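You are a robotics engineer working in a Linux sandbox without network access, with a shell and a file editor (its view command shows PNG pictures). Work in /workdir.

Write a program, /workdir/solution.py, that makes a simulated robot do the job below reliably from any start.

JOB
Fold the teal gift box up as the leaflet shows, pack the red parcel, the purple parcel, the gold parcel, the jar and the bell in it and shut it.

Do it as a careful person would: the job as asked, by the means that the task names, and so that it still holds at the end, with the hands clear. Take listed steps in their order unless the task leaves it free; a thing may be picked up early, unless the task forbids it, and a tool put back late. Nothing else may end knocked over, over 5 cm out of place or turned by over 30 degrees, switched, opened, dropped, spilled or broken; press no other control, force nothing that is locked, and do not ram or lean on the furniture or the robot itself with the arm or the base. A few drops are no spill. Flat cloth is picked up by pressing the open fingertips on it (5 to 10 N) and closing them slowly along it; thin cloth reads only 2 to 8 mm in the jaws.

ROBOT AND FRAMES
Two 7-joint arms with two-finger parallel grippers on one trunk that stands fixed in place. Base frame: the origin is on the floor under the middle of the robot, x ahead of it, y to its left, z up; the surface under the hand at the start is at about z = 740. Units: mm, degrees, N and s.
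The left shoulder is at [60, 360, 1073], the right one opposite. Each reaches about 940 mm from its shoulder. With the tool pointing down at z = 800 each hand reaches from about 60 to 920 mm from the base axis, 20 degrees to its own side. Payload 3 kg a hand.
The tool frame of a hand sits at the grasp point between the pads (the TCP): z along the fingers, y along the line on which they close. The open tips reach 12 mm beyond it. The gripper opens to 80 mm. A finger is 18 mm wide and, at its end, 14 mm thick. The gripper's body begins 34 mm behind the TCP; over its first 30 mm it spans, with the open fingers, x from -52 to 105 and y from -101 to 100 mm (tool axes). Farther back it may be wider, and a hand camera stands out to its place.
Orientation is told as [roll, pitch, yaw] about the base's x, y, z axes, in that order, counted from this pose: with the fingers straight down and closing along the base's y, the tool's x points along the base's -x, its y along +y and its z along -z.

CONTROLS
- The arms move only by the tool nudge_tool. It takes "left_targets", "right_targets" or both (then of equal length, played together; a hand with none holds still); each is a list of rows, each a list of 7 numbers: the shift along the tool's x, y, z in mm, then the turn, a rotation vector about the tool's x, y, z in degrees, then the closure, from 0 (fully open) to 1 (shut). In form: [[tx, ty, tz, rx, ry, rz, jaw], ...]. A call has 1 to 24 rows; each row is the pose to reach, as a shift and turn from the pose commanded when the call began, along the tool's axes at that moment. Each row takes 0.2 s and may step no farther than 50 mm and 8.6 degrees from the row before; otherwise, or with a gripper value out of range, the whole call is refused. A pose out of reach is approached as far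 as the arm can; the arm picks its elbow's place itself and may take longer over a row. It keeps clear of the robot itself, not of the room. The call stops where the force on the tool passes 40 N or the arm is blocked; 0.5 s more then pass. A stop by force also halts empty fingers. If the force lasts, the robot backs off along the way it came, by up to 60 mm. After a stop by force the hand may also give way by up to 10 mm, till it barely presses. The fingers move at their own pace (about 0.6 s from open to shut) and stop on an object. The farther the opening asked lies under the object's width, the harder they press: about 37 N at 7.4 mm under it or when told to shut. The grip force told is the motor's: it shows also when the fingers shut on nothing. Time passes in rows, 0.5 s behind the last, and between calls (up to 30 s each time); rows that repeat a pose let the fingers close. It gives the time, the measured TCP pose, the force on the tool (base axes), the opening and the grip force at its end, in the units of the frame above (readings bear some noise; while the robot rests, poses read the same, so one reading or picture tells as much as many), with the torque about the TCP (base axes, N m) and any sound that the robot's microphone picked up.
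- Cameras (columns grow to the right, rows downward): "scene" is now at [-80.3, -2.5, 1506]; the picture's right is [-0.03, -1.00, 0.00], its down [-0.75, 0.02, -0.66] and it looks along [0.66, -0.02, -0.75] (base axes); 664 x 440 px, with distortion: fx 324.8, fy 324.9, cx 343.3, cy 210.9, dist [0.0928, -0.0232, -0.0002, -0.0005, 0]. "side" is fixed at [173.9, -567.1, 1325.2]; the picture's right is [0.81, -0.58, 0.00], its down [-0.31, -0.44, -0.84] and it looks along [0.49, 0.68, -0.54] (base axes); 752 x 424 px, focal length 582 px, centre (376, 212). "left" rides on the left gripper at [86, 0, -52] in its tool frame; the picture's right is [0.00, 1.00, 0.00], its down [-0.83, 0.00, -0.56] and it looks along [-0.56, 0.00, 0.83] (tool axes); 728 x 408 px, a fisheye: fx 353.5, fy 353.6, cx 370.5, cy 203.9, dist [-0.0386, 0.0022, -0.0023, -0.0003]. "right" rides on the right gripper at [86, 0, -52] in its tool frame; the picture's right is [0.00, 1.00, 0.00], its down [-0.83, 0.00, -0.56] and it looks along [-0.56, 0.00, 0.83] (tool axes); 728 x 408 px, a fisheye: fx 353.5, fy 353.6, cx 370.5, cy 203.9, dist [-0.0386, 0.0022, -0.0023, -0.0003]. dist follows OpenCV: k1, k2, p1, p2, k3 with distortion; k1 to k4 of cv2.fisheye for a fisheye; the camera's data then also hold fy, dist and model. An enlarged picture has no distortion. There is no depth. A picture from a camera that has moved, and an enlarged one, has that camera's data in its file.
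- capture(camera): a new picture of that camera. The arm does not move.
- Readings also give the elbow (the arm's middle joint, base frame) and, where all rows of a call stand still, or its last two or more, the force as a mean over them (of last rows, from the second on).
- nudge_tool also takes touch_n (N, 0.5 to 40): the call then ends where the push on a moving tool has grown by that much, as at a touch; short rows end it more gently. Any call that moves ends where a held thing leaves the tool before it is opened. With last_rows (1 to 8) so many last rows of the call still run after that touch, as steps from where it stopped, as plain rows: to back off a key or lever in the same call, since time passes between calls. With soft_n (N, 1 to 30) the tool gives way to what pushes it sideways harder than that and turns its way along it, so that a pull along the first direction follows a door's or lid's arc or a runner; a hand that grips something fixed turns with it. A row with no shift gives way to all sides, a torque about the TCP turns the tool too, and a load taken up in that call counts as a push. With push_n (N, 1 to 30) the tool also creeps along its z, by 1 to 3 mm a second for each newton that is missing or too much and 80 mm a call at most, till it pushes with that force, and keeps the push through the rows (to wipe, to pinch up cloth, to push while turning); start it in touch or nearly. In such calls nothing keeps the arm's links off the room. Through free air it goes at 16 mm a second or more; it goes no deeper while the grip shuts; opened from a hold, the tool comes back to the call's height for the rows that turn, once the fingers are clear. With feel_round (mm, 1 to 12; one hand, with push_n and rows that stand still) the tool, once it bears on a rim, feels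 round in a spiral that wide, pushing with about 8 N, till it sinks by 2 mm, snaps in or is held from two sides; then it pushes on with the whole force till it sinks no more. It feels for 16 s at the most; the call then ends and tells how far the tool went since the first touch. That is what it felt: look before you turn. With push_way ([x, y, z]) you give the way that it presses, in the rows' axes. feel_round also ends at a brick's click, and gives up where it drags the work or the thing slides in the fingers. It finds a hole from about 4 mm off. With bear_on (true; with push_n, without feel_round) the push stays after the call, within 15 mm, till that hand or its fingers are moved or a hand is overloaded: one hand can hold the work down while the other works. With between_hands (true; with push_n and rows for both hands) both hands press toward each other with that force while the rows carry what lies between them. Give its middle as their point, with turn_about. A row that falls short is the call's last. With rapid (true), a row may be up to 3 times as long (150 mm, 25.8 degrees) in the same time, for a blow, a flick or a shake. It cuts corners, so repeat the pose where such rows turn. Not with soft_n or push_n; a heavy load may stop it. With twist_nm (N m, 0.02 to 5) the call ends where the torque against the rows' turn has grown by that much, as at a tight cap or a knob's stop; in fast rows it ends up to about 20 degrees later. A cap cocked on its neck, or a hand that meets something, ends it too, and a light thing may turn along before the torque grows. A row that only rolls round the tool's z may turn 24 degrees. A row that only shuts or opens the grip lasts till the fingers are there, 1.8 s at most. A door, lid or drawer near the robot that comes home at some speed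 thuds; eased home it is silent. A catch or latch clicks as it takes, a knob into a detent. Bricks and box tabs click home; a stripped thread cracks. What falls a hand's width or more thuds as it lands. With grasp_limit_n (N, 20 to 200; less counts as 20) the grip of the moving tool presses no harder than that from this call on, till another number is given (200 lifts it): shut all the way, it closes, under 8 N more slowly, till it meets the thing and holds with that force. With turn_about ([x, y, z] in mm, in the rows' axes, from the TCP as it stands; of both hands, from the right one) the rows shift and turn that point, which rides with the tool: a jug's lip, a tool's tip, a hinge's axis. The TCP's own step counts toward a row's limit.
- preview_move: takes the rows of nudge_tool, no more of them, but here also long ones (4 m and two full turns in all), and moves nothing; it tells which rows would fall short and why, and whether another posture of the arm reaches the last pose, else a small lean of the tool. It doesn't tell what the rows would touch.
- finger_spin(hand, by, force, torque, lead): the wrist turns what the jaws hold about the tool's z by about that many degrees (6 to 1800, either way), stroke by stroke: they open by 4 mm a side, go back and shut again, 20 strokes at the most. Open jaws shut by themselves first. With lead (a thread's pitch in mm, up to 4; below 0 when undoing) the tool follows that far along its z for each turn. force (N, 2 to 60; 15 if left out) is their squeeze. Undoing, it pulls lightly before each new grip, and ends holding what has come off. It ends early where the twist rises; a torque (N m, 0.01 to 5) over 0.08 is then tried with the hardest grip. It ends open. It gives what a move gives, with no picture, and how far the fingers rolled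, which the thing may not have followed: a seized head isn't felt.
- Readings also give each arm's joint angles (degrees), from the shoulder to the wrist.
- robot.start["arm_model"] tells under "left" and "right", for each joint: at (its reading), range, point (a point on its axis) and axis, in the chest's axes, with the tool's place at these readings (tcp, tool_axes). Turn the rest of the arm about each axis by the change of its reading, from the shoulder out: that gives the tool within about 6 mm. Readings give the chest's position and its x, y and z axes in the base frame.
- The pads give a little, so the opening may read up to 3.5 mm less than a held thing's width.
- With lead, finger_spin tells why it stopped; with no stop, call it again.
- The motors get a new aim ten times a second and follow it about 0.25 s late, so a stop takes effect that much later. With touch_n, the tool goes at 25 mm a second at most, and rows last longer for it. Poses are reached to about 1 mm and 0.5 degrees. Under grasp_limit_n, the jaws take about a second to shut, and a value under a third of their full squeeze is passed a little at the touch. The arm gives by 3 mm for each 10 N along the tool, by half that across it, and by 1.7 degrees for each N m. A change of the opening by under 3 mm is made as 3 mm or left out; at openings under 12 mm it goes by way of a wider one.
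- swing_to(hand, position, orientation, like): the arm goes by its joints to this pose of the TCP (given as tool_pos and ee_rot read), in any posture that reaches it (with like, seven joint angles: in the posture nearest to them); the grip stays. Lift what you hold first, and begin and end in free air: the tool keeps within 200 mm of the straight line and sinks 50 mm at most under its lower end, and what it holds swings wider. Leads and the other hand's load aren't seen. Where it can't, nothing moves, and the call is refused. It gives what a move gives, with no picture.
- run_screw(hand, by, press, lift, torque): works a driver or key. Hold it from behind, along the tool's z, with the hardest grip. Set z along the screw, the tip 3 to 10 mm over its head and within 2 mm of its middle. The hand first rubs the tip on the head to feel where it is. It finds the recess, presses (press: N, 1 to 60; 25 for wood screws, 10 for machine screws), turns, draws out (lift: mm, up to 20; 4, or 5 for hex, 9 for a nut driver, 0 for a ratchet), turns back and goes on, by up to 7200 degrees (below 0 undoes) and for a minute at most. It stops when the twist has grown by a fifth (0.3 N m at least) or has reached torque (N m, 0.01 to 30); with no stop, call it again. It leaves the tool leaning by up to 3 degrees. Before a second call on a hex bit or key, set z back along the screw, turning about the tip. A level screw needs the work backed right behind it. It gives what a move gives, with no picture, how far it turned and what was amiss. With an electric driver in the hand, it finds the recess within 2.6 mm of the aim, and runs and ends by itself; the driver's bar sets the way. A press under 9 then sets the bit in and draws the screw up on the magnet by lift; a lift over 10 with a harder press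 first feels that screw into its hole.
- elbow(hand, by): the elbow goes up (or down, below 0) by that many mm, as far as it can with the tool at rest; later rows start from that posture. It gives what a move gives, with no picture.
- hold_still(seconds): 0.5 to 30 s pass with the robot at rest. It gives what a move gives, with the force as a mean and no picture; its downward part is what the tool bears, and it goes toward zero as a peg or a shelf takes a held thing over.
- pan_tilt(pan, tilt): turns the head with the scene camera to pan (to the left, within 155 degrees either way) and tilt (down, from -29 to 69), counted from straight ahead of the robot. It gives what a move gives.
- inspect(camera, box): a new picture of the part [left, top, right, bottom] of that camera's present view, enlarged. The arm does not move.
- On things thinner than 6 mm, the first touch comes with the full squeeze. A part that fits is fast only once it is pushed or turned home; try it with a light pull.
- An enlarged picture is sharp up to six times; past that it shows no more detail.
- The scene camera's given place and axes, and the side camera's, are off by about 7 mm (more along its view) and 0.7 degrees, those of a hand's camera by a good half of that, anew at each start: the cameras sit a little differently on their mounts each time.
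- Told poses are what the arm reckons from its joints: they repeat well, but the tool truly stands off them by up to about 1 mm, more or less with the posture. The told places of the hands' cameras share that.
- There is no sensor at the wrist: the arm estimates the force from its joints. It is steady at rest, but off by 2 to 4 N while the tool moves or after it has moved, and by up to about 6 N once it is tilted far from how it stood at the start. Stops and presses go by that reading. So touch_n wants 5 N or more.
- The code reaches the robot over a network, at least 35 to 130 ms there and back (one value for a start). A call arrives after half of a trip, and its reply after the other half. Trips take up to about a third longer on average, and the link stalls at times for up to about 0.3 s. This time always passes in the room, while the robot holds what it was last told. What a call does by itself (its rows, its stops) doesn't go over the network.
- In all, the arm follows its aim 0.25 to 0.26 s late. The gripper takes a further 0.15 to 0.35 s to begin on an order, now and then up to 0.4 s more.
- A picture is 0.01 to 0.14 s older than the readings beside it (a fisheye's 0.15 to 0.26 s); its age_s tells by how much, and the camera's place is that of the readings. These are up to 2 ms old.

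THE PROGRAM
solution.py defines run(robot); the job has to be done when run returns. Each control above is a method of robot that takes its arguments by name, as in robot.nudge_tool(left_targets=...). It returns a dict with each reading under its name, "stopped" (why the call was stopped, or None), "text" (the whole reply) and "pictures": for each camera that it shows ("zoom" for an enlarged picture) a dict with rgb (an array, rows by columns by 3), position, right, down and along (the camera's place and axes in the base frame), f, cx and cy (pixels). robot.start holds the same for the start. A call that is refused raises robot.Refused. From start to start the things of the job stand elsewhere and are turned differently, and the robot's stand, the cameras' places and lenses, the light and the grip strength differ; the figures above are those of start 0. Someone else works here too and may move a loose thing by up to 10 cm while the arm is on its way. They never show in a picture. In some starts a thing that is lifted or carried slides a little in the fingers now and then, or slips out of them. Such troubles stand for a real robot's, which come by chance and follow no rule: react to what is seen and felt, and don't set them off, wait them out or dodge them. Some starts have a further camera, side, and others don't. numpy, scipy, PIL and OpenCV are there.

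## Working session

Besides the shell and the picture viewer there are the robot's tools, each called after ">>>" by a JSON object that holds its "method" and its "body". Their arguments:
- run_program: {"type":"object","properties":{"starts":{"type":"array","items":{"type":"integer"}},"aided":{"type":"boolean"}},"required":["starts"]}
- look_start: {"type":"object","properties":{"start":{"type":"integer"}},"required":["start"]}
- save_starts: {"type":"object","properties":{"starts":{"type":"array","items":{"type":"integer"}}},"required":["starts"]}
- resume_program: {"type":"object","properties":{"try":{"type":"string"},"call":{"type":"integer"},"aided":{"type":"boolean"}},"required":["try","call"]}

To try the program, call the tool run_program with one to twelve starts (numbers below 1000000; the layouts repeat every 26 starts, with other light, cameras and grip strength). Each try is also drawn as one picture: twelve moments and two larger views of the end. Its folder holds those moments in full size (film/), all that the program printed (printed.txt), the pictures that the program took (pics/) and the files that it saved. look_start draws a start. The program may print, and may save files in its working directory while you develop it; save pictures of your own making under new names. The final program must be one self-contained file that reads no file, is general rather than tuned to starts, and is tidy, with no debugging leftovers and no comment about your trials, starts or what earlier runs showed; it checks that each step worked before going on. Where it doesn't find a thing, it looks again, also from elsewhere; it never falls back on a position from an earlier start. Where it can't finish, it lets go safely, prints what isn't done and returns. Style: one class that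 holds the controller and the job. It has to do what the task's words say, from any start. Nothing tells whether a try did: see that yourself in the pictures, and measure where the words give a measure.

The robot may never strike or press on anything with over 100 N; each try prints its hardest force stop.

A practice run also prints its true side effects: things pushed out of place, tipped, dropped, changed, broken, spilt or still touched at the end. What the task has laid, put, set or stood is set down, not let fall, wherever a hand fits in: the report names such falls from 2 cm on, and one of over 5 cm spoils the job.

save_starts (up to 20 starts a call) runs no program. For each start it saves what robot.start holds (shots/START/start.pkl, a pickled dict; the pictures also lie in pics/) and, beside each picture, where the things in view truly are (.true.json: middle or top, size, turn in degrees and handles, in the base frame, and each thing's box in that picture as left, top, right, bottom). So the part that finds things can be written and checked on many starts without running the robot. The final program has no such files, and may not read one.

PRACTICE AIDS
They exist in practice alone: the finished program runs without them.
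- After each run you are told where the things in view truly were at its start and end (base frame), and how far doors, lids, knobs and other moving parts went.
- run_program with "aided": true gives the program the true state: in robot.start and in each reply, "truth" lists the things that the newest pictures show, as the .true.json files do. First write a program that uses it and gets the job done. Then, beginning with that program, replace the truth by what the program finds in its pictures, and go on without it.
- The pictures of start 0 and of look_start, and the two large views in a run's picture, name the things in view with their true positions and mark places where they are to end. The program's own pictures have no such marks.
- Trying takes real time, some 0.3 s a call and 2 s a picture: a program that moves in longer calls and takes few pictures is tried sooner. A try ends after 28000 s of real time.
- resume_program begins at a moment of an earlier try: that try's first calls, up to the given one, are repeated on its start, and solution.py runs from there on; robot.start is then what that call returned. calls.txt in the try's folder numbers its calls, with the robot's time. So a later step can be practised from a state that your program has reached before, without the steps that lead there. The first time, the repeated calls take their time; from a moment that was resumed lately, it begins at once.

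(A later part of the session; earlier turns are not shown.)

```bash
cd /workdir; cat src/j_pack.py
```

```text
    # ------------------------------------------------------------------ packing

    def region(self, centre=(0, 0), radius=np.inf):
        """The part of the table where a present may be, within a radius of a point."""
        return ((GRID[..., 0] > self.edge) & (GRID[..., 1] > self.table_end + 10)
                & (self.clearance(GRID, [*BOX, *PRESENTS]) > 10)
                & (np.linalg.norm(GRID[..., :2] - centre, axis=-1) < radius))

    def search_presents(self):
        """Note where the presents that are still to be packed show in a new overview."""
        self.overview = self.take('scene')
        for name in PRESENTS:
            if name not in self.packed:
                self.see_present(name, self.overview, self.region())

    def see_present(self, name, view, region):
        """Look for a present in a part of the table; tells how far it is from its noted place."""
        place = self.search_present(name, view, region)
        if place is None:
            return np.inf
        noted = self.things.get(name, [place])[0]
        self.note_present(name, place)
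        swing = abs((place[2] - noted[2] + 90) % 180 - 90) * ('parcel' in name)
        return np.hypot(np.linalg.norm(place[:2] - noted[:2]), swing)

    def note_box(self):
        """Note the open box and what it holds among the things that stand on the table."""
        def spot(u, v, yaw=0):
            return vec(*self.at(vec(u, v, 0), DOWN, 0)[0][:2], self.place[2] + yaw)

        for name, (middle, half) in BOX.items():
            self.things[name] = spot(*middle), vec(*half), 0
        for name, middle in self.packed.items():
            self.note_present(name, spot(*middle, 90))

    def seek(self, name):
        """Make sure that a present has a noted place; if need be, scan the table with a hand."""
        for y in (-100, 100, 300):
            if name not in self.things:
                hand = 1 if y < 200 else -1
                self.go(hand, *[(self.reachable(hand, vec(self.edge + 200, y, TABLE + 300)),
                                 tool(0, 15), 80)] * 2)
                self.see_present(name, self.take(HAND[hand]), self.region())
                self.park(hand)
        check(name in self.things, f'the {name} is not found')

    def hover_present(self, hand, name):
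        """Bring a hand over a present and measure it from there."""
        self.rise(hand, 150)
        for height in (150, 150, 260, 150):
            noted = self.things[name][0][:2]
            over = self.reachable(hand, vec(*noted, TABLE + height))
            self.go(hand, *[(over, tool(self.grasp_yaws(hand, name)[0]), 80)] * 2)
            off = self.see_present(name, self.take(HAND[hand]), self.region(noted, height + 20))
            if off < 30 and height < 200:
                return
        del self.things[name]
        check(False, f'the {name} is not where it was seen')

    def grasp_yaws(self, hand, name):
        """The yaws at which a hand can take a present, the handiest first."""
        place = self.things[name][0]
        way = place[:2] - SHOULDER[hand]
        handy = np.degrees(np.arctan2(way[1], way[0])) + 10 * hand
        if 'parcel' in name:
            return [handy + (place[2] - handy + 90) % 180 - 90]
        return [handy + hand * offset for offset in (30, 50, 10, 70, -10, 90, -30, -50, -70)]

    @staticmethod
    def hand_points(position, axes, opening):
        fingers = [(x, side * (opening / 2 + out), z) for x in (-9, 0, 9) for side in (-1, 1)
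                   for out, z in ((0, TIP), (7, TIP), (14.5, TIP), (16, -6), (26, -23))]
        return np.r_[fingers, HAND_BODY] @ axes.T + position

    def plan_grasp(self, hand, name):
        """The grasp that keeps best clear of other things, and its shift from the present's middle.

        At the end of its reach the hand leans outward and takes a parcel by its nearer end.
        A grasp that has been tried in vain gives way to others.
        """
        place = self.things[name][0]
        width, height, _ = PRESENTS[name][2]

        def grasp(yaw, shift, slack):
            point = vec(*place[:2], TABLE + height) + shift * vec(cos(yaw), sin(yaw), 0)
            way = np.r_[point[:2] - SHOULDER[hand], 0]
            lean = max(np.linalg.norm(way) - VERTICAL_REACH, 0) / 2.9
            axes = turn(unit(np.cross(way, Z)), min(lean, 26)) @ tool(yaw)
            waypoint = point - TIP * axes[:, 2], axes, width + slack
            room = self.clearance(self.hand_points(*waypoint), [name]).min()
            tries = sum(np.linalg.norm(waypoint[0] - position) + 30 * abs(axes - other).max() < 8
                        for position, other, _ in self.grasps)
            cost = abs(shift) / 6 + lean / 2 + 3 * max(lean - 24, 0) + 4 * tries
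            return min(room, 8) + slack / 5 - cost, waypoint, shift

        shifts = (0, -15, 15, -32) if 'parcel' in name else (0,)
        return max((grasp(yaw, shift, slack) for yaw in self.grasp_yaws(hand, name)
                    for shift in shifts for slack in (22, 16, 10)), key=lambda plan: plan[0])[1:]

    def check_hold(self, hand, name):
        check(abs(self.opening(hand) - PRESENTS[name][2][0] + 1) < 4 and self.squeeze(hand) > 2.5,
              f'the {name} is not in the grip')
        self.narrowest[name] = min(self.narrowest[name], self.opening(hand))

    def pick(self, hand, name, grasp):
        """Close gently on a present and lift it over the height of the box's walls.

        The parcels are frail, so the opening asked allows for the gripper's strength.
        """
        width, height, gentle = PRESENTS[name][2]
        noted = self.things[name][0]
        self.go(hand, raised(grasp, 70), *[raised(grasp, 52 - height)] * 2)
        check(self.see_present(name, self.take(HAND[hand]), self.region(noted[:2], 60)) < 9,
              f'the {name} has been moved')
        self.note_present(name, noted)
        check(self.lower(hand, grasp) < 6, f'a finger has met something beside the {name}')
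        held = *grasp[:2], min(gentle + (self.strength - 30) / 20, self.narrowest[name] - 1.8)
        self.go(hand, *[(*grasp[:2], width + 6)] * 2)
        self.go(hand, held, held, held)
        self.check_hold(hand, name)
        self.go(hand, raised(held, 6), raised(held, 25), raised(held, CARRY), holding=True)
        self.check_hold(hand, name)

    def fetch(self, name):
        """Pick a present up with the hand that reaches it; tells that hand and its grip's shift."""
        self.seek(name)
        place = self.things[name][0]
        farthest = VERTICAL_REACH if place[1] > self.place[1] else 950
        hand = 1 if 310 < np.linalg.norm(place[:2] - SHOULDER[1]) < farthest else -1
        if hand < 0:
            self.park(1)
        self.hover_present(hand, name)
        grasp, shift = self.plan_grasp(hand, name)
        self.grasps.append(grasp)
        self.pick(hand, name, grasp)
        return hand, shift

    def set_aside(self, name, hand, shift, zone, goal):
        """Set a held present on a free spot, out of the box's way and handy for the right hand."""
        position, axes, gentle = self.aim[hand]
        width, height, _ = PRESENTS[name][2]
        yaw = self.tilt_and_yaw(hand, axes)[2]
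        offset = height * Z + shift * vec(cos(yaw), sin(yaw), 0) - TIP * axes[:, 2]
        spots = GRID[::3, ::3].reshape(-1, 3)
        right, own = (beyond(np.linalg.norm(spots[:, :2] - SHOULDER[side], axis=1), 370, 750)
                      for side in (1, hand))
        free = (own == 0) & (spots[:, 0] > self.edge + 65) & (spots[:, 1] > self.table_end + 60)
        check(free.any(), f'there is no room for the {name}')
        spots, right = spots[free], right[free]
        self.note_present(name, vec(0, 0, yaw))
        taken = np.vstack([*self.laid_at(zone, [goal]),
                           *self.laid_at(BLANK, np.linspace(self.place, goal, 4))])
        outline = np.r_[self.hand_points(offset, axes, width + 16),
                        self.body(name, (0, 0, yaw)) - TABLE * Z]
        room = np.minimum(self.gap(name, taken + TABLE * Z - spots[:, None]).min(1),
                          self.clearance(outline + spots[:, None], [name]).min(1))
        cost = 2 * right + np.linalg.norm(spots - position, axis=1) / 5 - 10 * np.minimum(room, 28)
        for _ in range(4):
            spot = spots[cost.argmin()]
            held = spot + offset, axes, gentle
            self.rise(hand, held[0][2] - TABLE + CARRY)
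            self.go(hand, raised(held, CARRY), raised(held, 40), step=25, holding=True)
            if self.lower(hand, held) < 12:
                break
            cost += 1000 * (np.linalg.norm(spots - spot, axis=1) < 70)
        self.note_present(name, vec(*spot[:2], yaw))
        loose = *self.aim[hand][:2], width + 16
        self.go(hand, loose, loose, loose, raised(loose, 90))

    def put(self, name, shift):
        """Set the held present down in the box; a parcel first pushes its neighbours along.

        Tells whether the box was in its place and the present found room.
        """
        _, _, (width, height, _), (down, push, u, v) = PRESENTS[name]
        gentle = self.aim[1][2]
        axes = tool(90 if 'parcel' in name else 180)

        def pose(u, up, opening=gentle, v=v + shift):
            return self.at(vec(u, v, height + 3 + up), axes, opening)

        while self.stretch(1, down, v, self.place) > VERTICAL_REACH + 5 and down < 0:
            down = push = u = down + 4
        if name == 'purple parcel':
            down = max(down, self.packed['red parcel'][0] + 68)
        self.go(1, pose(230, CARRY - 3, v=-10), pose(max(down, 40), CARRY - 3, v=-10), holding=True)
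        if self.look() > 25:
            return False
        self.go(1, pose(down, CARRY - 3, v=-10), pose(down, CARRY - 9), holding=True)
        if self.look() > 9:
            return False
        over = self.lower(1, pose(down, 3))
        if over > 13:
            self.go(1, pose(down, CARRY - 3), holding=True)
            return False
        height += over + 3 * (over > 1)
        self.go(1, pose(down, 3), pose(push, 3), step=6, holding=True)
        self.go(1, pose(u, 3), pose(u, 0), pose(u, -0.5), step=12, holding=True)
        self.check_hold(1, name)
        free = u - 1.5 * np.sign(u) * (abs(u) > 50)
        self.go(1, *[pose(free, up, width + 5) for up in (0, 0, 0, 20, 70)])
        for other, (other_u, other_v) in self.packed.items():
            if 'parcel' in name and other_u < down:
                apart = abs(list(PRESENTS).index(name) - list(PRESENTS).index(other))
                self.packed[other] = min(other_u, push - width * apart), other_v
        self.packed[name] = u, v
        return True

    def pack(self, name):
        """Take one present from wherever it lies to its place in the box."""
        for _ in range(3):
            hand, shift = self.fetch(name)
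            if hand > 0 and self.aim[1][1][2, 2] < -cos(2):
                break
            self.set_aside(name, hand, shift, PACKING['zone'], self.place)
            if hand < 0:
                self.park(-1)
        else:
            check(False, f'the {name} stays out of reach')
        position, axes, gentle = self.aim[1]
        u, v, _ = (position - vec(*self.place[:2], 0)) @ turn(Z, self.place[2])
        if u < 255 and v > 80:
            beside = self.at(vec(255, v, 0), DOWN, 0)[0]
            self.go(1, (vec(*beside[:2], position[2]), axes, gentle), holding=True)
        if not self.put(name, shift):
            self.note_box()
            self.set_aside(name, 1, shift, PACKING['zone'], self.place)
            check(False, f'the {name} has found no room in the box')
        self.note_box()
        inside = self.see_present(name, self.take('right'),
                                  self.region(self.things[name][0][:2], 40))
        self.go(1, self.at(vec(230, -10, 130), tool(120), 60))
        if inside > 25:
            del self.packed[name]
            check(False, f'the {name} is not seen in its place')

    def pack_presents(self):
        self.settle(PACKING)
        self.note_box()
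        for name in PRESENTS:
            if name not in self.packed:
                self.pack(name)
```

```bash
cd /workdir; cat src/a_head.py src/b_init.py src/z_run.py
```

```text
"""Fold the teal gift box, pack five presents into it and shut it.

Lengths are in mm and angles in degrees. The box frame has its origin on the table under the
middle of the box's base, u along the front wall, v toward the lid and z up. For the work the
blank is turned so that the lid points away from the robot; u then points to the robot's right.
A waypoint is (TCP position, tool axes, jaw opening) in the base frame.
"""
import re

import cv2
import numpy as np
from scipy.optimize import least_squares, minimize
from scipy.spatial.transform import Rotation

TABLE, TABLE_THICKNESS, LEAFLET_SLOPE = 740.0, 25.0, 0.35
TEAL = np.array([64.0, 143.0, 146.0])
CELL = 4
GRID = np.dstack(np.mgrid[100:1200:CELL, -600:900:CELL, TABLE:TABLE + 1][..., 0]).astype(float)
U, V, Z = np.eye(3)
DOWN = np.diag([-1.0, 1.0, -1.0])
HAND = {-1: 'left', 1: 'right'}
SIDE = {-1: 'left side', 1: 'right side'}
END = {-1: 'front', 1: 'back'}
SHOULDER = {-1: np.array([60.0, 360.0]), 1: np.array([60.0, -360.0])}
PARKED = {-1: np.array([480.0, 540.0, 1050.0]), 1: np.array([480.0, -540.0, 1050.0])}
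TIP, PAD, VERTICAL_REACH, SWIVEL, BATCH, CARRY, IN_THE_WAY = 12, 9, 785, 33, 21, 56, 13
HAND_BODY = [(x, y, z) for y in range(-100, 101, 25)
             for x, z in ((-19, -35), (19, -35), (-30, -100), (30, -100))]
HAND_BODY += [(x, y, z) for x in (-52, 108) for y in (-15, 15) for z in (-42, -80)]
CORNER_APPROACH = (45, 45), (10, 25), (6, 5), (6, 0)
# How back wall, lid, flap and wings may stand, from open to shut.
LID_STANCES = ((40, 0, 60, 52), (44, 34, 60, 52), (64, 44, 60, 54), (87, 72, 80, 88),
               (87, 93, 86, 88))

SIDE_U, SIDE_HEIGHT, EAR_V = 121.5, 44.5, 71.0
FRONT_V, BACK_V, LID_V, FLAP_V = -74.0, 74.2, 119.3, 257.5
WING_U, WING_WIDTH = 116.4, 34.5

# Each panel: its parent and its outline on the flat blank, anticlockwise, the crease first.
PANELS = {
    'base': (None, [(-121.5, -74), (121.5, -74), (121.5, 74.2), (-121.5, 74.2)]),
    'front wall': ('base', [(121.5, -74), (-121.5, -74), (-121.5, -119), (121.5, -119)]),
    'wall top': ('front wall', [(118, -119), (-118, -119), (-118, -126), (118, -126)]),
    'inner wall': ('wall top', [(117.5, -126), (-117.5, -126), (-116, -168.5), (116, -168.5)]),
    'back wall': ('base', [(-121, 74.2), (121, 74.2), (121, 119.3), (-121, 119.3)]),
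    'lid': ('back wall', [(-116.4, 119.3), (116.4, 119.3), (116.4, 257.5), (-116.4, 257.5)]),
    'flap': ('lid', [(-110.5, 257.5), (110.5, 257.5), (99.5, 294), (-99.5, 294)]),
    'right side': ('base', [(121.5, 71), (121.5, -71), (165.7, -71), (165.7, 71)]),
    'right front ear': ('right side', [(164.5, -71), (124, -71), (124, -128.5), (154, -128.5),
                                       (164.5, -108)]),
    'right back ear': ('right side', [(124, 71), (164.5, 71), (164.5, 105), (154, 124.5),
                                      (124, 124.5)]),
    'right wing': ('lid', [(116.4, 250.5), (116.4, 126), (126, 130.5), (136, 141), (145, 153),
                           (152.5, 167), (152.5, 236)]),
}
PANELS.update({name.replace('right', 'left'): (parent.replace('right', 'left'),
                                               [(-u, v) for u, v in ring[1::-1] + ring[:1:-1]])
               for name, (parent, ring) in PANELS.items() if 'right' in name})


def check(condition, trouble):
    if not condition:
        raise RuntimeError(trouble)


def vec(*parts):
    return np.array(parts, float)


def sin(angle):
    return np.sin(np.radians(angle))


def cos(angle):
    return np.cos(np.radians(angle))


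def unit(vectors):
    return vectors / np.linalg.norm(vectors, axis=-1, keepdims=True)


def turn(axis, angle):
    return Rotation.from_rotvec(np.radians(angle) * np.asarray(axis, float)).as_matrix()


def tool(yaw, lean=0):
    """Tool axes: fingers down, leant about the jaws' line (below 0: camera down), then yawed."""
    return turn(Z, yaw) @ turn(V, lean) @ DOWN


def solid(*rings):
    """Points round a body of revolution, from (radius, height) pairs."""
    return np.array([(r * cos(a), r * sin(a), z) for r, z in rings for a in range(0, 360, 20)])


def raised(waypoint, by):
    return (waypoint[0] + by * Z, *waypoint[1:])


def patch(half_width, near, far, height):
    """Points that cover a level rectangle of the box frame."""
    return np.array([(u, v, height) for u in np.linspace(-half_width, half_width, 15)
                     for v in np.linspace(near, far, int((far - near) / 30) + 2)])


def beyond(value, low, high):
    """How far a value lies outside a range."""
    return abs(value - np.clip(value, low, high))


# Where the box should lie for each stage: the room that it and the hands need, how far in from
# the table's edge, the best x and y, and for points (hand, u, v) how far from that shoulder.
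BLANK = patch(152, -170, 296, 0)
SIDING = dict(zone=np.r_[BLANK, patch(252, -115, 115, 20)],
              depth=(60, 135), ideal=(490, 190), yaws=(-90, -120),
              reach={(1, 0, 0): (0, 795), (1, 204, -95): (330, 950),
                     (-1, -204, -95): (255, 950), (-1, -112, 10): (335, 950)})
FRONTING = dict(zone=np.r_[BLANK, patch(200, -115, 115, 30)], depth=(60, 135), ideal=(490, 190),
                reach={(1, 0, 0): (0, 810), (1, 90, -150): (415, 950), (-1, -117, 60): (325, 950)})
LIDDING = dict(zone=np.r_[patch(135, -90, 296, 0), patch(245, 100, 290, 30)],
               depth=(45, 260), ideal=(490, 180),
               reach={(1, 0, 200): (0, 910), (-1, -400, 200): (0, 762)})
PACKING = dict(zone=np.r_[patch(155, -80, 100, 0), patch(215, 100, 250, 30),
                          patch(120, 200, 290, 170)],
               depth=(80, 260), ideal=(490, 150), reach={(1, 0, 6): (0, 780)})
SHUTTING = dict(zone=np.r_[patch(170, -130, 130, 0), patch(120, 200, 290, 150)],
                depth=(70, 260), ideal=(490, 190),
                reach={(1, 0, 0): (0, 815), (-1, 15, 85): (0, 675), (-1, -150, 10): (320, 950)})
# The open box as blocks that a hand keeps clear of: their middles (u, v) and half sizes.
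BOX = {'left wall': ((-121.5, 0), (3, 76, 47)), 'right wall': ((121.5, 0), (3, 76, 47)),
       'front wall': ((0, -71), (123, 5, 47)), 'back wall': ((0, 85), (123, 15, 47)),
       'lid': ((0, 165), (142, 65, 165))}
PARCEL = np.array([(x, y, z) for x in (-49, -24, 0, 24, 49) for y in (-23.5, 0, 23.5)
                   for z in (5, 33)])
# Each present: its shape; its hue, hue range and least saturation; its width where it is held,
# the fingertips' height there and the opening that holds it gently; in the box, the u
# where it comes down, the u to which it pushes, and its final u and v.
PRESENTS = {
    'red parcel': (PARCEL, (0, 22, 0.55), (50, 19, 46), (-72, -72, -72, 6)),
    'purple parcel': (PARCEL, (300, 38, 0.45), (50, 19, 46), (-4, -10, -4, 6)),
    'gold parcel': (PARCEL, (41, 18, 0.56), (50, 19, 46), (65, 35.5, 73, 6)),
    'jar': (solid((18, 2), (19.5, 30), (18, 33)), (108, 48, 0.22), (41, 17, 37), (22, 22, 22, -19)),
    'bell': (solid((19, 2), (18, 9), (14, 19), (4, 33)), (38, 18, 0.55), (12, 26, 3),
             (22, 22, 22, 30)),
}


class GiftBoxJob:
    """Sees the box and the presents, moves the two arms and does the job."""

    def __init__(self, robot):
        self.robot = robot
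        self.state = robot.start
        self.arms = {hand: robot.start['arm_model'][name] for hand, name in HAND.items()}
        self.aim = {hand: self.measured(hand) for hand in HAND}
        self.place = vec(0, 0, 0)
        self.angle = dict.fromkeys(PANELS, 0.0)
        self.support = {}
        self.things = {}
        self.packed = {}
        self.grasps = []
        self.narrowest = dict.fromkeys(PRESENTS, np.inf)
        self.strength = 20
        self.floor = dict.fromkeys(HAND, 1.0)
        self.overview = self.edge = self.table_end = None
        self.clicks = 0
        self.mount = {camera: np.zeros(6) for camera in ('scene', 'left', 'right')}
        self.tint = dict.fromkeys(self.mount, np.ones(3))
        self.outline = {name: np.array([(u, v, 0) for u, v in ring], float)
                        for name, (_, ring) in PANELS.items()}
        self.rim = self.sample_rim()


    # ------------------------------------------------------------------ the job

    def prepare(self):
        self.calibrate()
        self.survey()

    def run(self):
        steps = [('find the blank', 4, self.prepare),
                 ('raise the left side', 3, self.lift_side, -1),
                 ('raise the right side', 3, self.lift_side, 1),
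                 ('fold the right side and its ears', 4, self.fold_side, 1),
                 ('fold the left side and its ears', 4, self.fold_side, -1),
                 ('fold and lock the front wall', 4, self.fold_front),
                 ('fold the back wall, flap and wings', 4, self.fold_lid),
                 ('pack the presents', 12, self.pack_presents),
                 ('shut the box', 6, self.shut)]
        while steps and any(self.attempt(*steps[0][2:]) for _ in range(steps[0][1])):
            steps.pop(0)
        self.attempt(self.park, *HAND)
        print('Not done: ' + '; '.join(step[0] for step in steps) if steps else 'Done.')


def run(robot):
    GiftBoxJob(robot).run()
```

```bash
cd /workdir; cat dev.py; ls runs | tail -30
```

```text
"""Dev wrapper round final.py: logs (log.txt = steps, full.txt = calls), state pickles for resuming."""
import sys, pickle, inspect, time, traceback, re, os
sys.path.insert(0,'/workdir')
import final
from final import *
np.set_printoptions(precision=0,suppress=True,linewidth=250)
def w(f,*a):
    with open(f,'a') as h: print(*a,file=h)
def log(*a): w('log.txt',*a); w('full.txt',*a)
SKIP={'nudge','move','go','wait','rise','take','views','call','<lambda>','<genexpr>','<listcomp>','attempt','insist','both','pressed','sweep','run','main','resume','start'}
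def where():
    f=sys._getframe(2); out=[]
    while f and len(out)<1:
        if f.f_code.co_filename.endswith('final.py') and f.f_code.co_name not in SKIP: out.append(f'{f.f_code.co_name}:{f.f_lineno}')
        f=f.f_back
    return out[0] if out else '-'
SHORT={'right side':'RS','left side':'LS','right front ear':'RF','right back ear':'RB','left front ear':'LF','left back ear':'LB','front wall':'FW','wall top':'WT','inner wall':'IW','back wall':'BW','lid':'LID','right lid wing':'RW','left lid wing':'LW','lid flap':'FL','right wing':'RW','left wing':'LW','flap':'FL'}
def I(a): return '('+' '.join(f'{x:.0f}' for x in a)+')'
class Proxy:
    def __init__(s,robot,n=0):
        s.r=robot; s.n=n; s.start=robot.start; s.Refused=robot.Refused; s.truth={}; s.t=robot.start.get('time_s',0); s.job=None; s.note(robot.start); s.fresh=[]
    def note(s,r):
        s.fresh=[]
        for t in r.get('truth') or []:
            k=t['name'].replace('teal gift box ',''); s.truth[k]=t; s.fresh.append(k)
        s.t=r.get('time_s',s.t)
    def __getattr__(s,name):
        def call(**k):
            s.n+=1; tag=where()
            try: r=getattr(s.r,name)(**k)
            except s.Refused as e: log(f'#{s.n} {tag} REFUSED {e}'); raise
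            s.note(r)
            with open('trace.pkl','ab') as f: pickle.dump((s.n,tag,name,k,{a:b for a,b in r.items() if a not in('pictures',)}),f)
            if 'left_tool_pos' in r and name not in('capture','inspect'):
                o=f'#{s.n} t{s.t:.0f} {tag}'
                for h in('left','right'):
                    if k.get(h+'_targets') or k.get('hand')==h or name=='hold_still':
                        p=np.array(r[h+'_tool_pos']); j=s.job; q=(p-vec(*j.place[:2],740))@turn(Z,j.place[2])
                        o+=f" {h[0].upper()}{I(q)} F{I(np.array(r[h+'_wrist_force'])@turn(Z,j.place[2]))} w{r[h+'_gripper_width']:.1f} g{r[h+'_grip_force']:.0f} q{I(r[h+'_joint angles'])}"
                m=re.search(r'heard[^\n]*',r['text']); o+=' '+m.group() if m else ''
                o+=' '+s.angles()
                w('full.txt',o)
                m=re.search(r'[^\n.;]*short by[^\n]*',r['text'])
                if r['stopped'] or m: log(f"  #{s.n} {tag} STOP {(r['stopped'] or m.group())[:140]}")
            return r
        return call
    def angles(s): return ' '.join(f"{SHORT[k]}{s.truth[k]['now']:.0f}" for k in s.fresh if k in SHORT and 'now' in s.truth[k])
class Dev(GiftBoxJob):
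    def __init__(s,robot,n=0):
        p=Proxy(robot,n); p.job=s; p.start={'arm_model':{'left':0,'right':0},**p.start}; super().__init__(p)
    def err(s):
        b=s.robot.truth.get('teal gift box')
        if not b: return ''
        d=(s.place[:2]-b['centre'][:2])@turn(Z,s.place[2])[:2,:2]
        return f"err({d[0]:.1f} {d[1]:.1f} {(s.place[2]-b['yaw']+180)%360-180:.1f})"
    def match_box(s,views,creases):
        t=time.process_time(); share=super().match_box(views,creases); s.share=share; s.cpu=time.process_time()-t
        return share
    def look(s,creases=None):
        before=s.place; n=s.robot.n+1
        w('looks.txt',n); pickle.dump((s.place,s.angle,s.mount,creases,dict(s.robot.truth),s.tint),open(f'look_{n}.pkl','wb'))
        try: return super().look(creases)
        finally:
            T={SHORT[k]:t['now'] for k,t in s.robot.truth.items() if k in SHORT and 'now' in t}
            log(f"  #{n} {'conf' if sys._getframe(1).f_code.co_name=='confirm' else 'look'} {I(s.place)} d{I((s.place-before)@turn(Z,s.place[2]))} sh{s.share:.2f} {s.err()} "+' '.join(f"{SHORT[k]}{s.angle[k]:.0f}/{T.get(SHORT[k],np.nan):.0f}" for k in creases or {}))
    def take(s,camera,points=None):
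        v=super().take(camera,points); pickle.dump({k:x for k,x in v.items() if k not in('rgb','teal','colour')},open(f'view_{s.robot.n}.pkl','wb')); w('views.txt',s.robot.n); return v
    def see_present(s,name,view,region):
        off=super().see_present(name,view,region); t=s.robot.truth.get(name); place=s.things[name][0] if off<1e9 else None
        w('full.txt',f'  #{s.robot.n} see {name} {view["camera"]} off{off:.0f}',f"{I(place)} err {I(place[:2]-t['centre'][:2])} {(place[2]-t.get('yaw',0)+90)%180-90:.0f}" if t and place is not None else ''); return off
    def lid_is_shut(s):
        r=super().lid_is_shut(); T={SHORT[k]:t['now'] for k,t in s.robot.truth.items() if k in SHORT and 'now' in t}
        log(f"  #{s.robot.n} shut? {r} BW{s.angle['back wall']:.0f}/{T.get('BW',np.nan):.0f} LID{s.angle['lid']:.0f}/{T.get('LID',np.nan):.0f} FL/{T.get('FL',np.nan):.0f}"); return r
    def best_place(s,zone,**a):
        p=super().best_place(zone,**a); log(f'  {"stay" if p is s.place else "place"} {I(p)} margin {99-max(c.max() for c in s.crowding(zone,[p],99).values()):.0f} edge {s.edge:.0f}'); return p
    def attempt(s,step,*a):
        d={k:v for k,v in s.__dict__.items() if k not in('robot','overview')}; d['state']={k:v for k,v in s.state.items() if k!='pictures'}
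        d['overview']=s.overview and {k:(v if k not in('rgb','teal','colour') else None) for k,v in s.overview.items()}
        pickle.dump(d,open(f'state_{s.robot.n}.pkl','wb'))
        args=' '.join(str(x) if np.isscalar(x) else I(x) for x in a); log(f'#{s.robot.n} t{s.robot.t:.0f} {step.__name__} {args}')
        return super().attempt(step,*a)
final.print=lambda *a:log('!!',*a)
def guarded(f):
    try: f()
    except Exception: log(traceback.format_exc()[-900:]); print('EXCEPTION',traceback.format_exc()[-300:])
def start(robot,main=None):
    s=Dev(robot); guarded(lambda:main(s) if main else s.run()); log(f'end #{s.robot.n} t{s.robot.t:.0f}')
def resume(robot,folder,n,main):
    s=Dev(robot,n); d=pickle.load(open(f'/workdir/runs/{folder}/state_{n}.pkl','rb')); s.__dict__.update(d); s.state={**d['state'],**robot.start}
    if s.overview: s.overview['rgb']=np.zeros((440,664,3),np.uint8)
    guarded(lambda:main(s)); log(f'end #{s.robot.n} t{s.robot.t:.0f}')
094_start6
094_start7
094_start8
095_start7
096_start7
097_start7
098_start1018
098_start1029
098_start11
098_start12
098_start13
098_start15
098_start16
098_start2
098_start20
098_start22
098_start5
098_start7
099_start2000
099_start2001
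099_start2002
099_start2003
099_start2004
099_start2005
099_start2006
099_start2007
099_start2008
099_start2009
099_start2010
099_start2011
```

```bash
cd /workdir; ls runs/099_start2000; cat runs/099_start2000/printed.txt | head -40; ls runs/099_start2000/film; tail -5 runs/099_start2000/calls.txt
```

```text
calls.txt
film
film.png
pics
printed.txt
solution.py
pack_presents: the gold parcel is not in the grip
pack_presents: the gold parcel is not in the grip
pack_presents: the gold parcel is not in the grip
pack_presents: the gold parcel is not in the grip
pack_presents: the gold parcel is not in the grip
pack_presents: the gold parcel is not in the grip
pack_presents: the gold parcel is not in the grip
pack_presents: the gold parcel is not in the grip
pack_presents: the gold parcel is not in the grip
pack_presents: the gold parcel is not in the grip
pack_presents: the gold parcel is not in the grip
pack_presents: the gold parcel is not in the grip
Not done: pack the presents; shut the box
00_0s.png
01_49s.png
02_121s.png
03_191s.png
04_284s.png
05_369s.png
06_486s.png
07_533s.png
08_602s.png
09_660s.png
10_737s.png
11_775s.png
521 764.9 s nudge_tool
522 766.2 s nudge_tool
523 767.8 s nudge_tool
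524 770.4 s nudge_tool
525 774.7 s nudge_tool
```

```bash
cd /workdir; cat src/e_move.py
```

```text
    # ------------------------------------------------------------------ moving

    def reading(self, hand, name):
        return np.array(self.state[f'{HAND[hand]}_{name}'], float)

    def opening(self, hand):
        return float(self.reading(hand, 'gripper_width'))

    def squeeze(self, hand):
        return float(self.reading(hand, 'grip_force'))

    def measured(self, hand):
        axes = Rotation.from_euler('xyz', self.reading(hand, 'ee_rot'), degrees=True).as_matrix()
        return self.reading(hand, 'tool_pos'), axes @ DOWN, self.opening(hand)

    def at(self, point, axes, opening, way=U, reach=0, up=0):
        """The waypoint that brings a point of the hand to a point in the box frame.

        The hand's point lies `up` above the fingertips and `reach` from their middle, along
        whichever of the tool's x and y lies nearer to `way`.
        """
        along = way @ axes[:, :2]
        index = abs(along).argmax()
        offset = np.sign(along[index]) * reach * axes[:, index] + (TIP - up) * axes[:, 2]
        box = turn(Z, self.place[2])
        return vec(*self.place[:2], TABLE) + box @ (point - offset), box @ axes, opening

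    @staticmethod
    def tilt_and_yaw(hand, axes):
        """Tool axes as a tilt and a yaw, the yaw counted within that wrist's range."""
        axis = np.cross(axes[:, 2], Z)
        size = np.linalg.norm(axis)
        tilt = axis / max(size, 1e-9) * np.degrees(np.arctan2(size, -axes[2, 2]))
        level = turn(tilt, -1) @ axes @ DOWN
        least = 65 * hand - 175
        yaw = np.degrees(np.arctan2(level[1, 0], level[0, 0]))
        return vec(*tilt[:2], (yaw - least) % 360 + least)

    def between(self, hand, start, end, count):
        """Even steps from one waypoint to another; the jaws get their order at once."""
        ends = [np.r_[position, self.tilt_and_yaw(hand, axes)]
                for position, axes, _ in (start, end)]
        return [(part[:3], turn((*part[3:5], 0), 1) @ tool(part[5]), end[2])
                for part in np.linspace(*ends, count + 1)]

    def rows(self, ways, step, swing):
        """The hands' ways, cut into rows that are short enough and played together."""
        rows = {hand: [self.aim[hand]] for hand in ways}
        for ends in zip(*ways.values()):
            count = 1
            for hand, end in zip(ways, ends):
                turns = Rotation.from_matrix([axes for _, axes, _ in
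                                              self.between(hand, rows[hand][-1], end, 8)])
                rate = 8 * np.degrees((turns[:-1].inv() * turns[1:]).magnitude().max())
                length = np.linalg.norm(end[0] - rows[hand][-1][0])
                count = max(count, int(max(rate / swing, length / step) + 0.999))
            for hand, end in zip(ways, ends):
                rows[hand] += self.between(hand, rows[hand][-1], end, count)[1:]
        return {hand: row[1:] for hand, row in rows.items()}

    def nudge(self, rows, **options):
        targets = {}
        for hand, row in rows.items():
            origin, frame, _ = self.aim[hand]
            targets[f'{HAND[hand]}_targets'] = [
                np.r_[(position - origin) @ frame,
                      Rotation.from_matrix(frame.T @ axes).as_rotvec(degrees=True),
                      np.clip(1 - opening / 80, 0, 1)].tolist() for position, axes, opening in row]
        self.state = self.robot.nudge_tool(**targets, **options)
        self.clicks += self.state['text'].count('click')
        self.strength = max(self.strength, *map(self.squeeze, HAND))
        halted = self.state['stopped'] or 'short by' in self.state['text']
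        for hand, row in rows.items():
            self.aim[hand] = (*self.measured(hand)[:2], row[-1][2]) if halted else row[-1]

    def move(self, ways, step=40, swing=8.2, holding=False, **options):
        """Take each hand through its waypoints, all at the same pace.

        A stop is a trouble, unless card that was only being pushed has slid off the fingers.
        """
        rows = self.rows(ways, step, swing)
        while any(rows.values()):
            batch = {hand: row[:BATCH] for hand, row in rows.items()}
            self.nudge(batch, **options)
            stop, done = self.state['stopped'], BATCH
            if stop:
                check('left the tool' in stop and not holding, stop)
                done = max(int(re.search(r'\d+|$', stop).group() or 1) - 1, 1)
            else:
                check(all(np.linalg.norm(self.aim[hand][0] - row[-1][0]) < 15
                          for hand, row in batch.items()), 'a pose is out of reach')
            rows = self.rows({hand: row[done:] for hand, row in rows.items()}, step, swing + 0.2)

    def go(self, hand, *waypoints, **options):
        self.move({hand: waypoints}, **options)

    def lower(self, hand, waypoint):
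        """Feel down to a waypoint; tells how far over it the hand has met something.

        The force reading wavers in motion, so a touch counts only if it comes twice at one height.
        """
        met = np.inf
        while True:
            self.nudge(self.rows({hand: [waypoint]}, 3, 8), touch_n=9)
            over, stop = self.aim[hand][0][2] - waypoint[0][2], self.state['stopped']
            check('left the tool' not in (stop or ''), stop)
            if not stop or over < 1 or met - over < 2:
                return max(over, 0)
            met = over

    def wait(self, seconds):
        self.state = self.robot.hold_still(seconds=seconds)

    def rise(self, hand, height):
        lift = max(TABLE + height - self.aim[hand][0][2], 0)
        self.go(hand, raised(self.aim[hand], lift / 10), raised(self.aim[hand], lift))

    def set_elbow(self, hand, swivel=0):
        """Stand an elbow upright or swing it outward by an angle, while the hand stays."""
        position, axes, _ = self.aim[hand]
        arm, joints = self.arms[hand], self.reading(hand, 'joint angles')

        def misfit(angles):
            frame, shift, points = np.eye(3), vec(*self.state['chest position']), []
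            for point, axis, change in zip(arm['point'], arm['axis'], angles - arm['at']):
                points.append(frame @ point + shift)
                frame = frame @ turn(axis, change)
                shift = points[-1] - frame @ point
            line = unit(points[4] - points[0])
            aside = turn(line, hand * swivel) @ unit(np.cross(line, Z))
            return np.r_[frame @ arm['tcp'] + shift - position, (points[3] - points[0]) @ aside / 5,
                         200 * (frame @ np.transpose(arm['tool_axes']) - axes).ravel()]

        way = position[:2] - SHOULDER[hand]
        heading = hand * np.degrees(np.arctan2(way[1], way[0]))
        seed = vec(heading - 1.6 * swivel, 10 + swivel, 2 * swivel, joints[3], -swivel, 55, 0)
        seed[6] = min(range(-200, 120, 20),
                      key=lambda roll: abs(misfit(np.r_[seed[:6], roll])).sum())
        like = least_squares(misfit, seed, bounds=np.transpose(arm['range']), max_nfev=25).x
        if abs(like - joints).max() > 12:
            orientation = Rotation.from_matrix(axes @ DOWN).as_euler('xyz', degrees=True)
            try:
                self.state = self.robot.swing_to(
                    hand=HAND[hand], position=position.tolist(), orientation=orientation.tolist(),
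                    like=like.tolist())
            except self.robot.Refused:
                if swivel > 10:
                    self.set_elbow(hand, swivel / 2)

    def park(self, *hands):
        """Take hands up and out of the head camera's view of the table."""
        self.move({hand: [raised(self.aim[hand], max(TABLE + 240 - self.aim[hand][0][2], 0)),
                          (PARKED[hand], tool(0), 80)] for hand in hands})
        for hand in hands:
            self.set_elbow(hand)

    def back_off(self, *hands):
        """Loosen the grips and draw the hands out of the work."""
        for hand in hands:
            position, axes, opening = self.measured(hand)
            if position[2] < TABLE + 280:
                loose = position + 2 * Z, axes, min(opening + 8, 80)
                self.aim[hand] = position, axes, opening
                drawn = (position - 45 * axes[:, 2] + 25 * Z, *loose[1:])
                self.nudge(self.rows({hand: [loose] * 3 + [drawn, raised(drawn, 50)]}, 20, 8))
                self.aim[hand] = self.measured(hand)

    def attempt(self, step, *arguments):
        """Run a step; if it goes wrong, say so and back off."""
        try:
            step(*arguments)
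        except (RuntimeError, self.robot.Refused) as trouble:
            print(f'{step.__name__}: {trouble}')
            self.back_off(*HAND)
            return False
        return True
```

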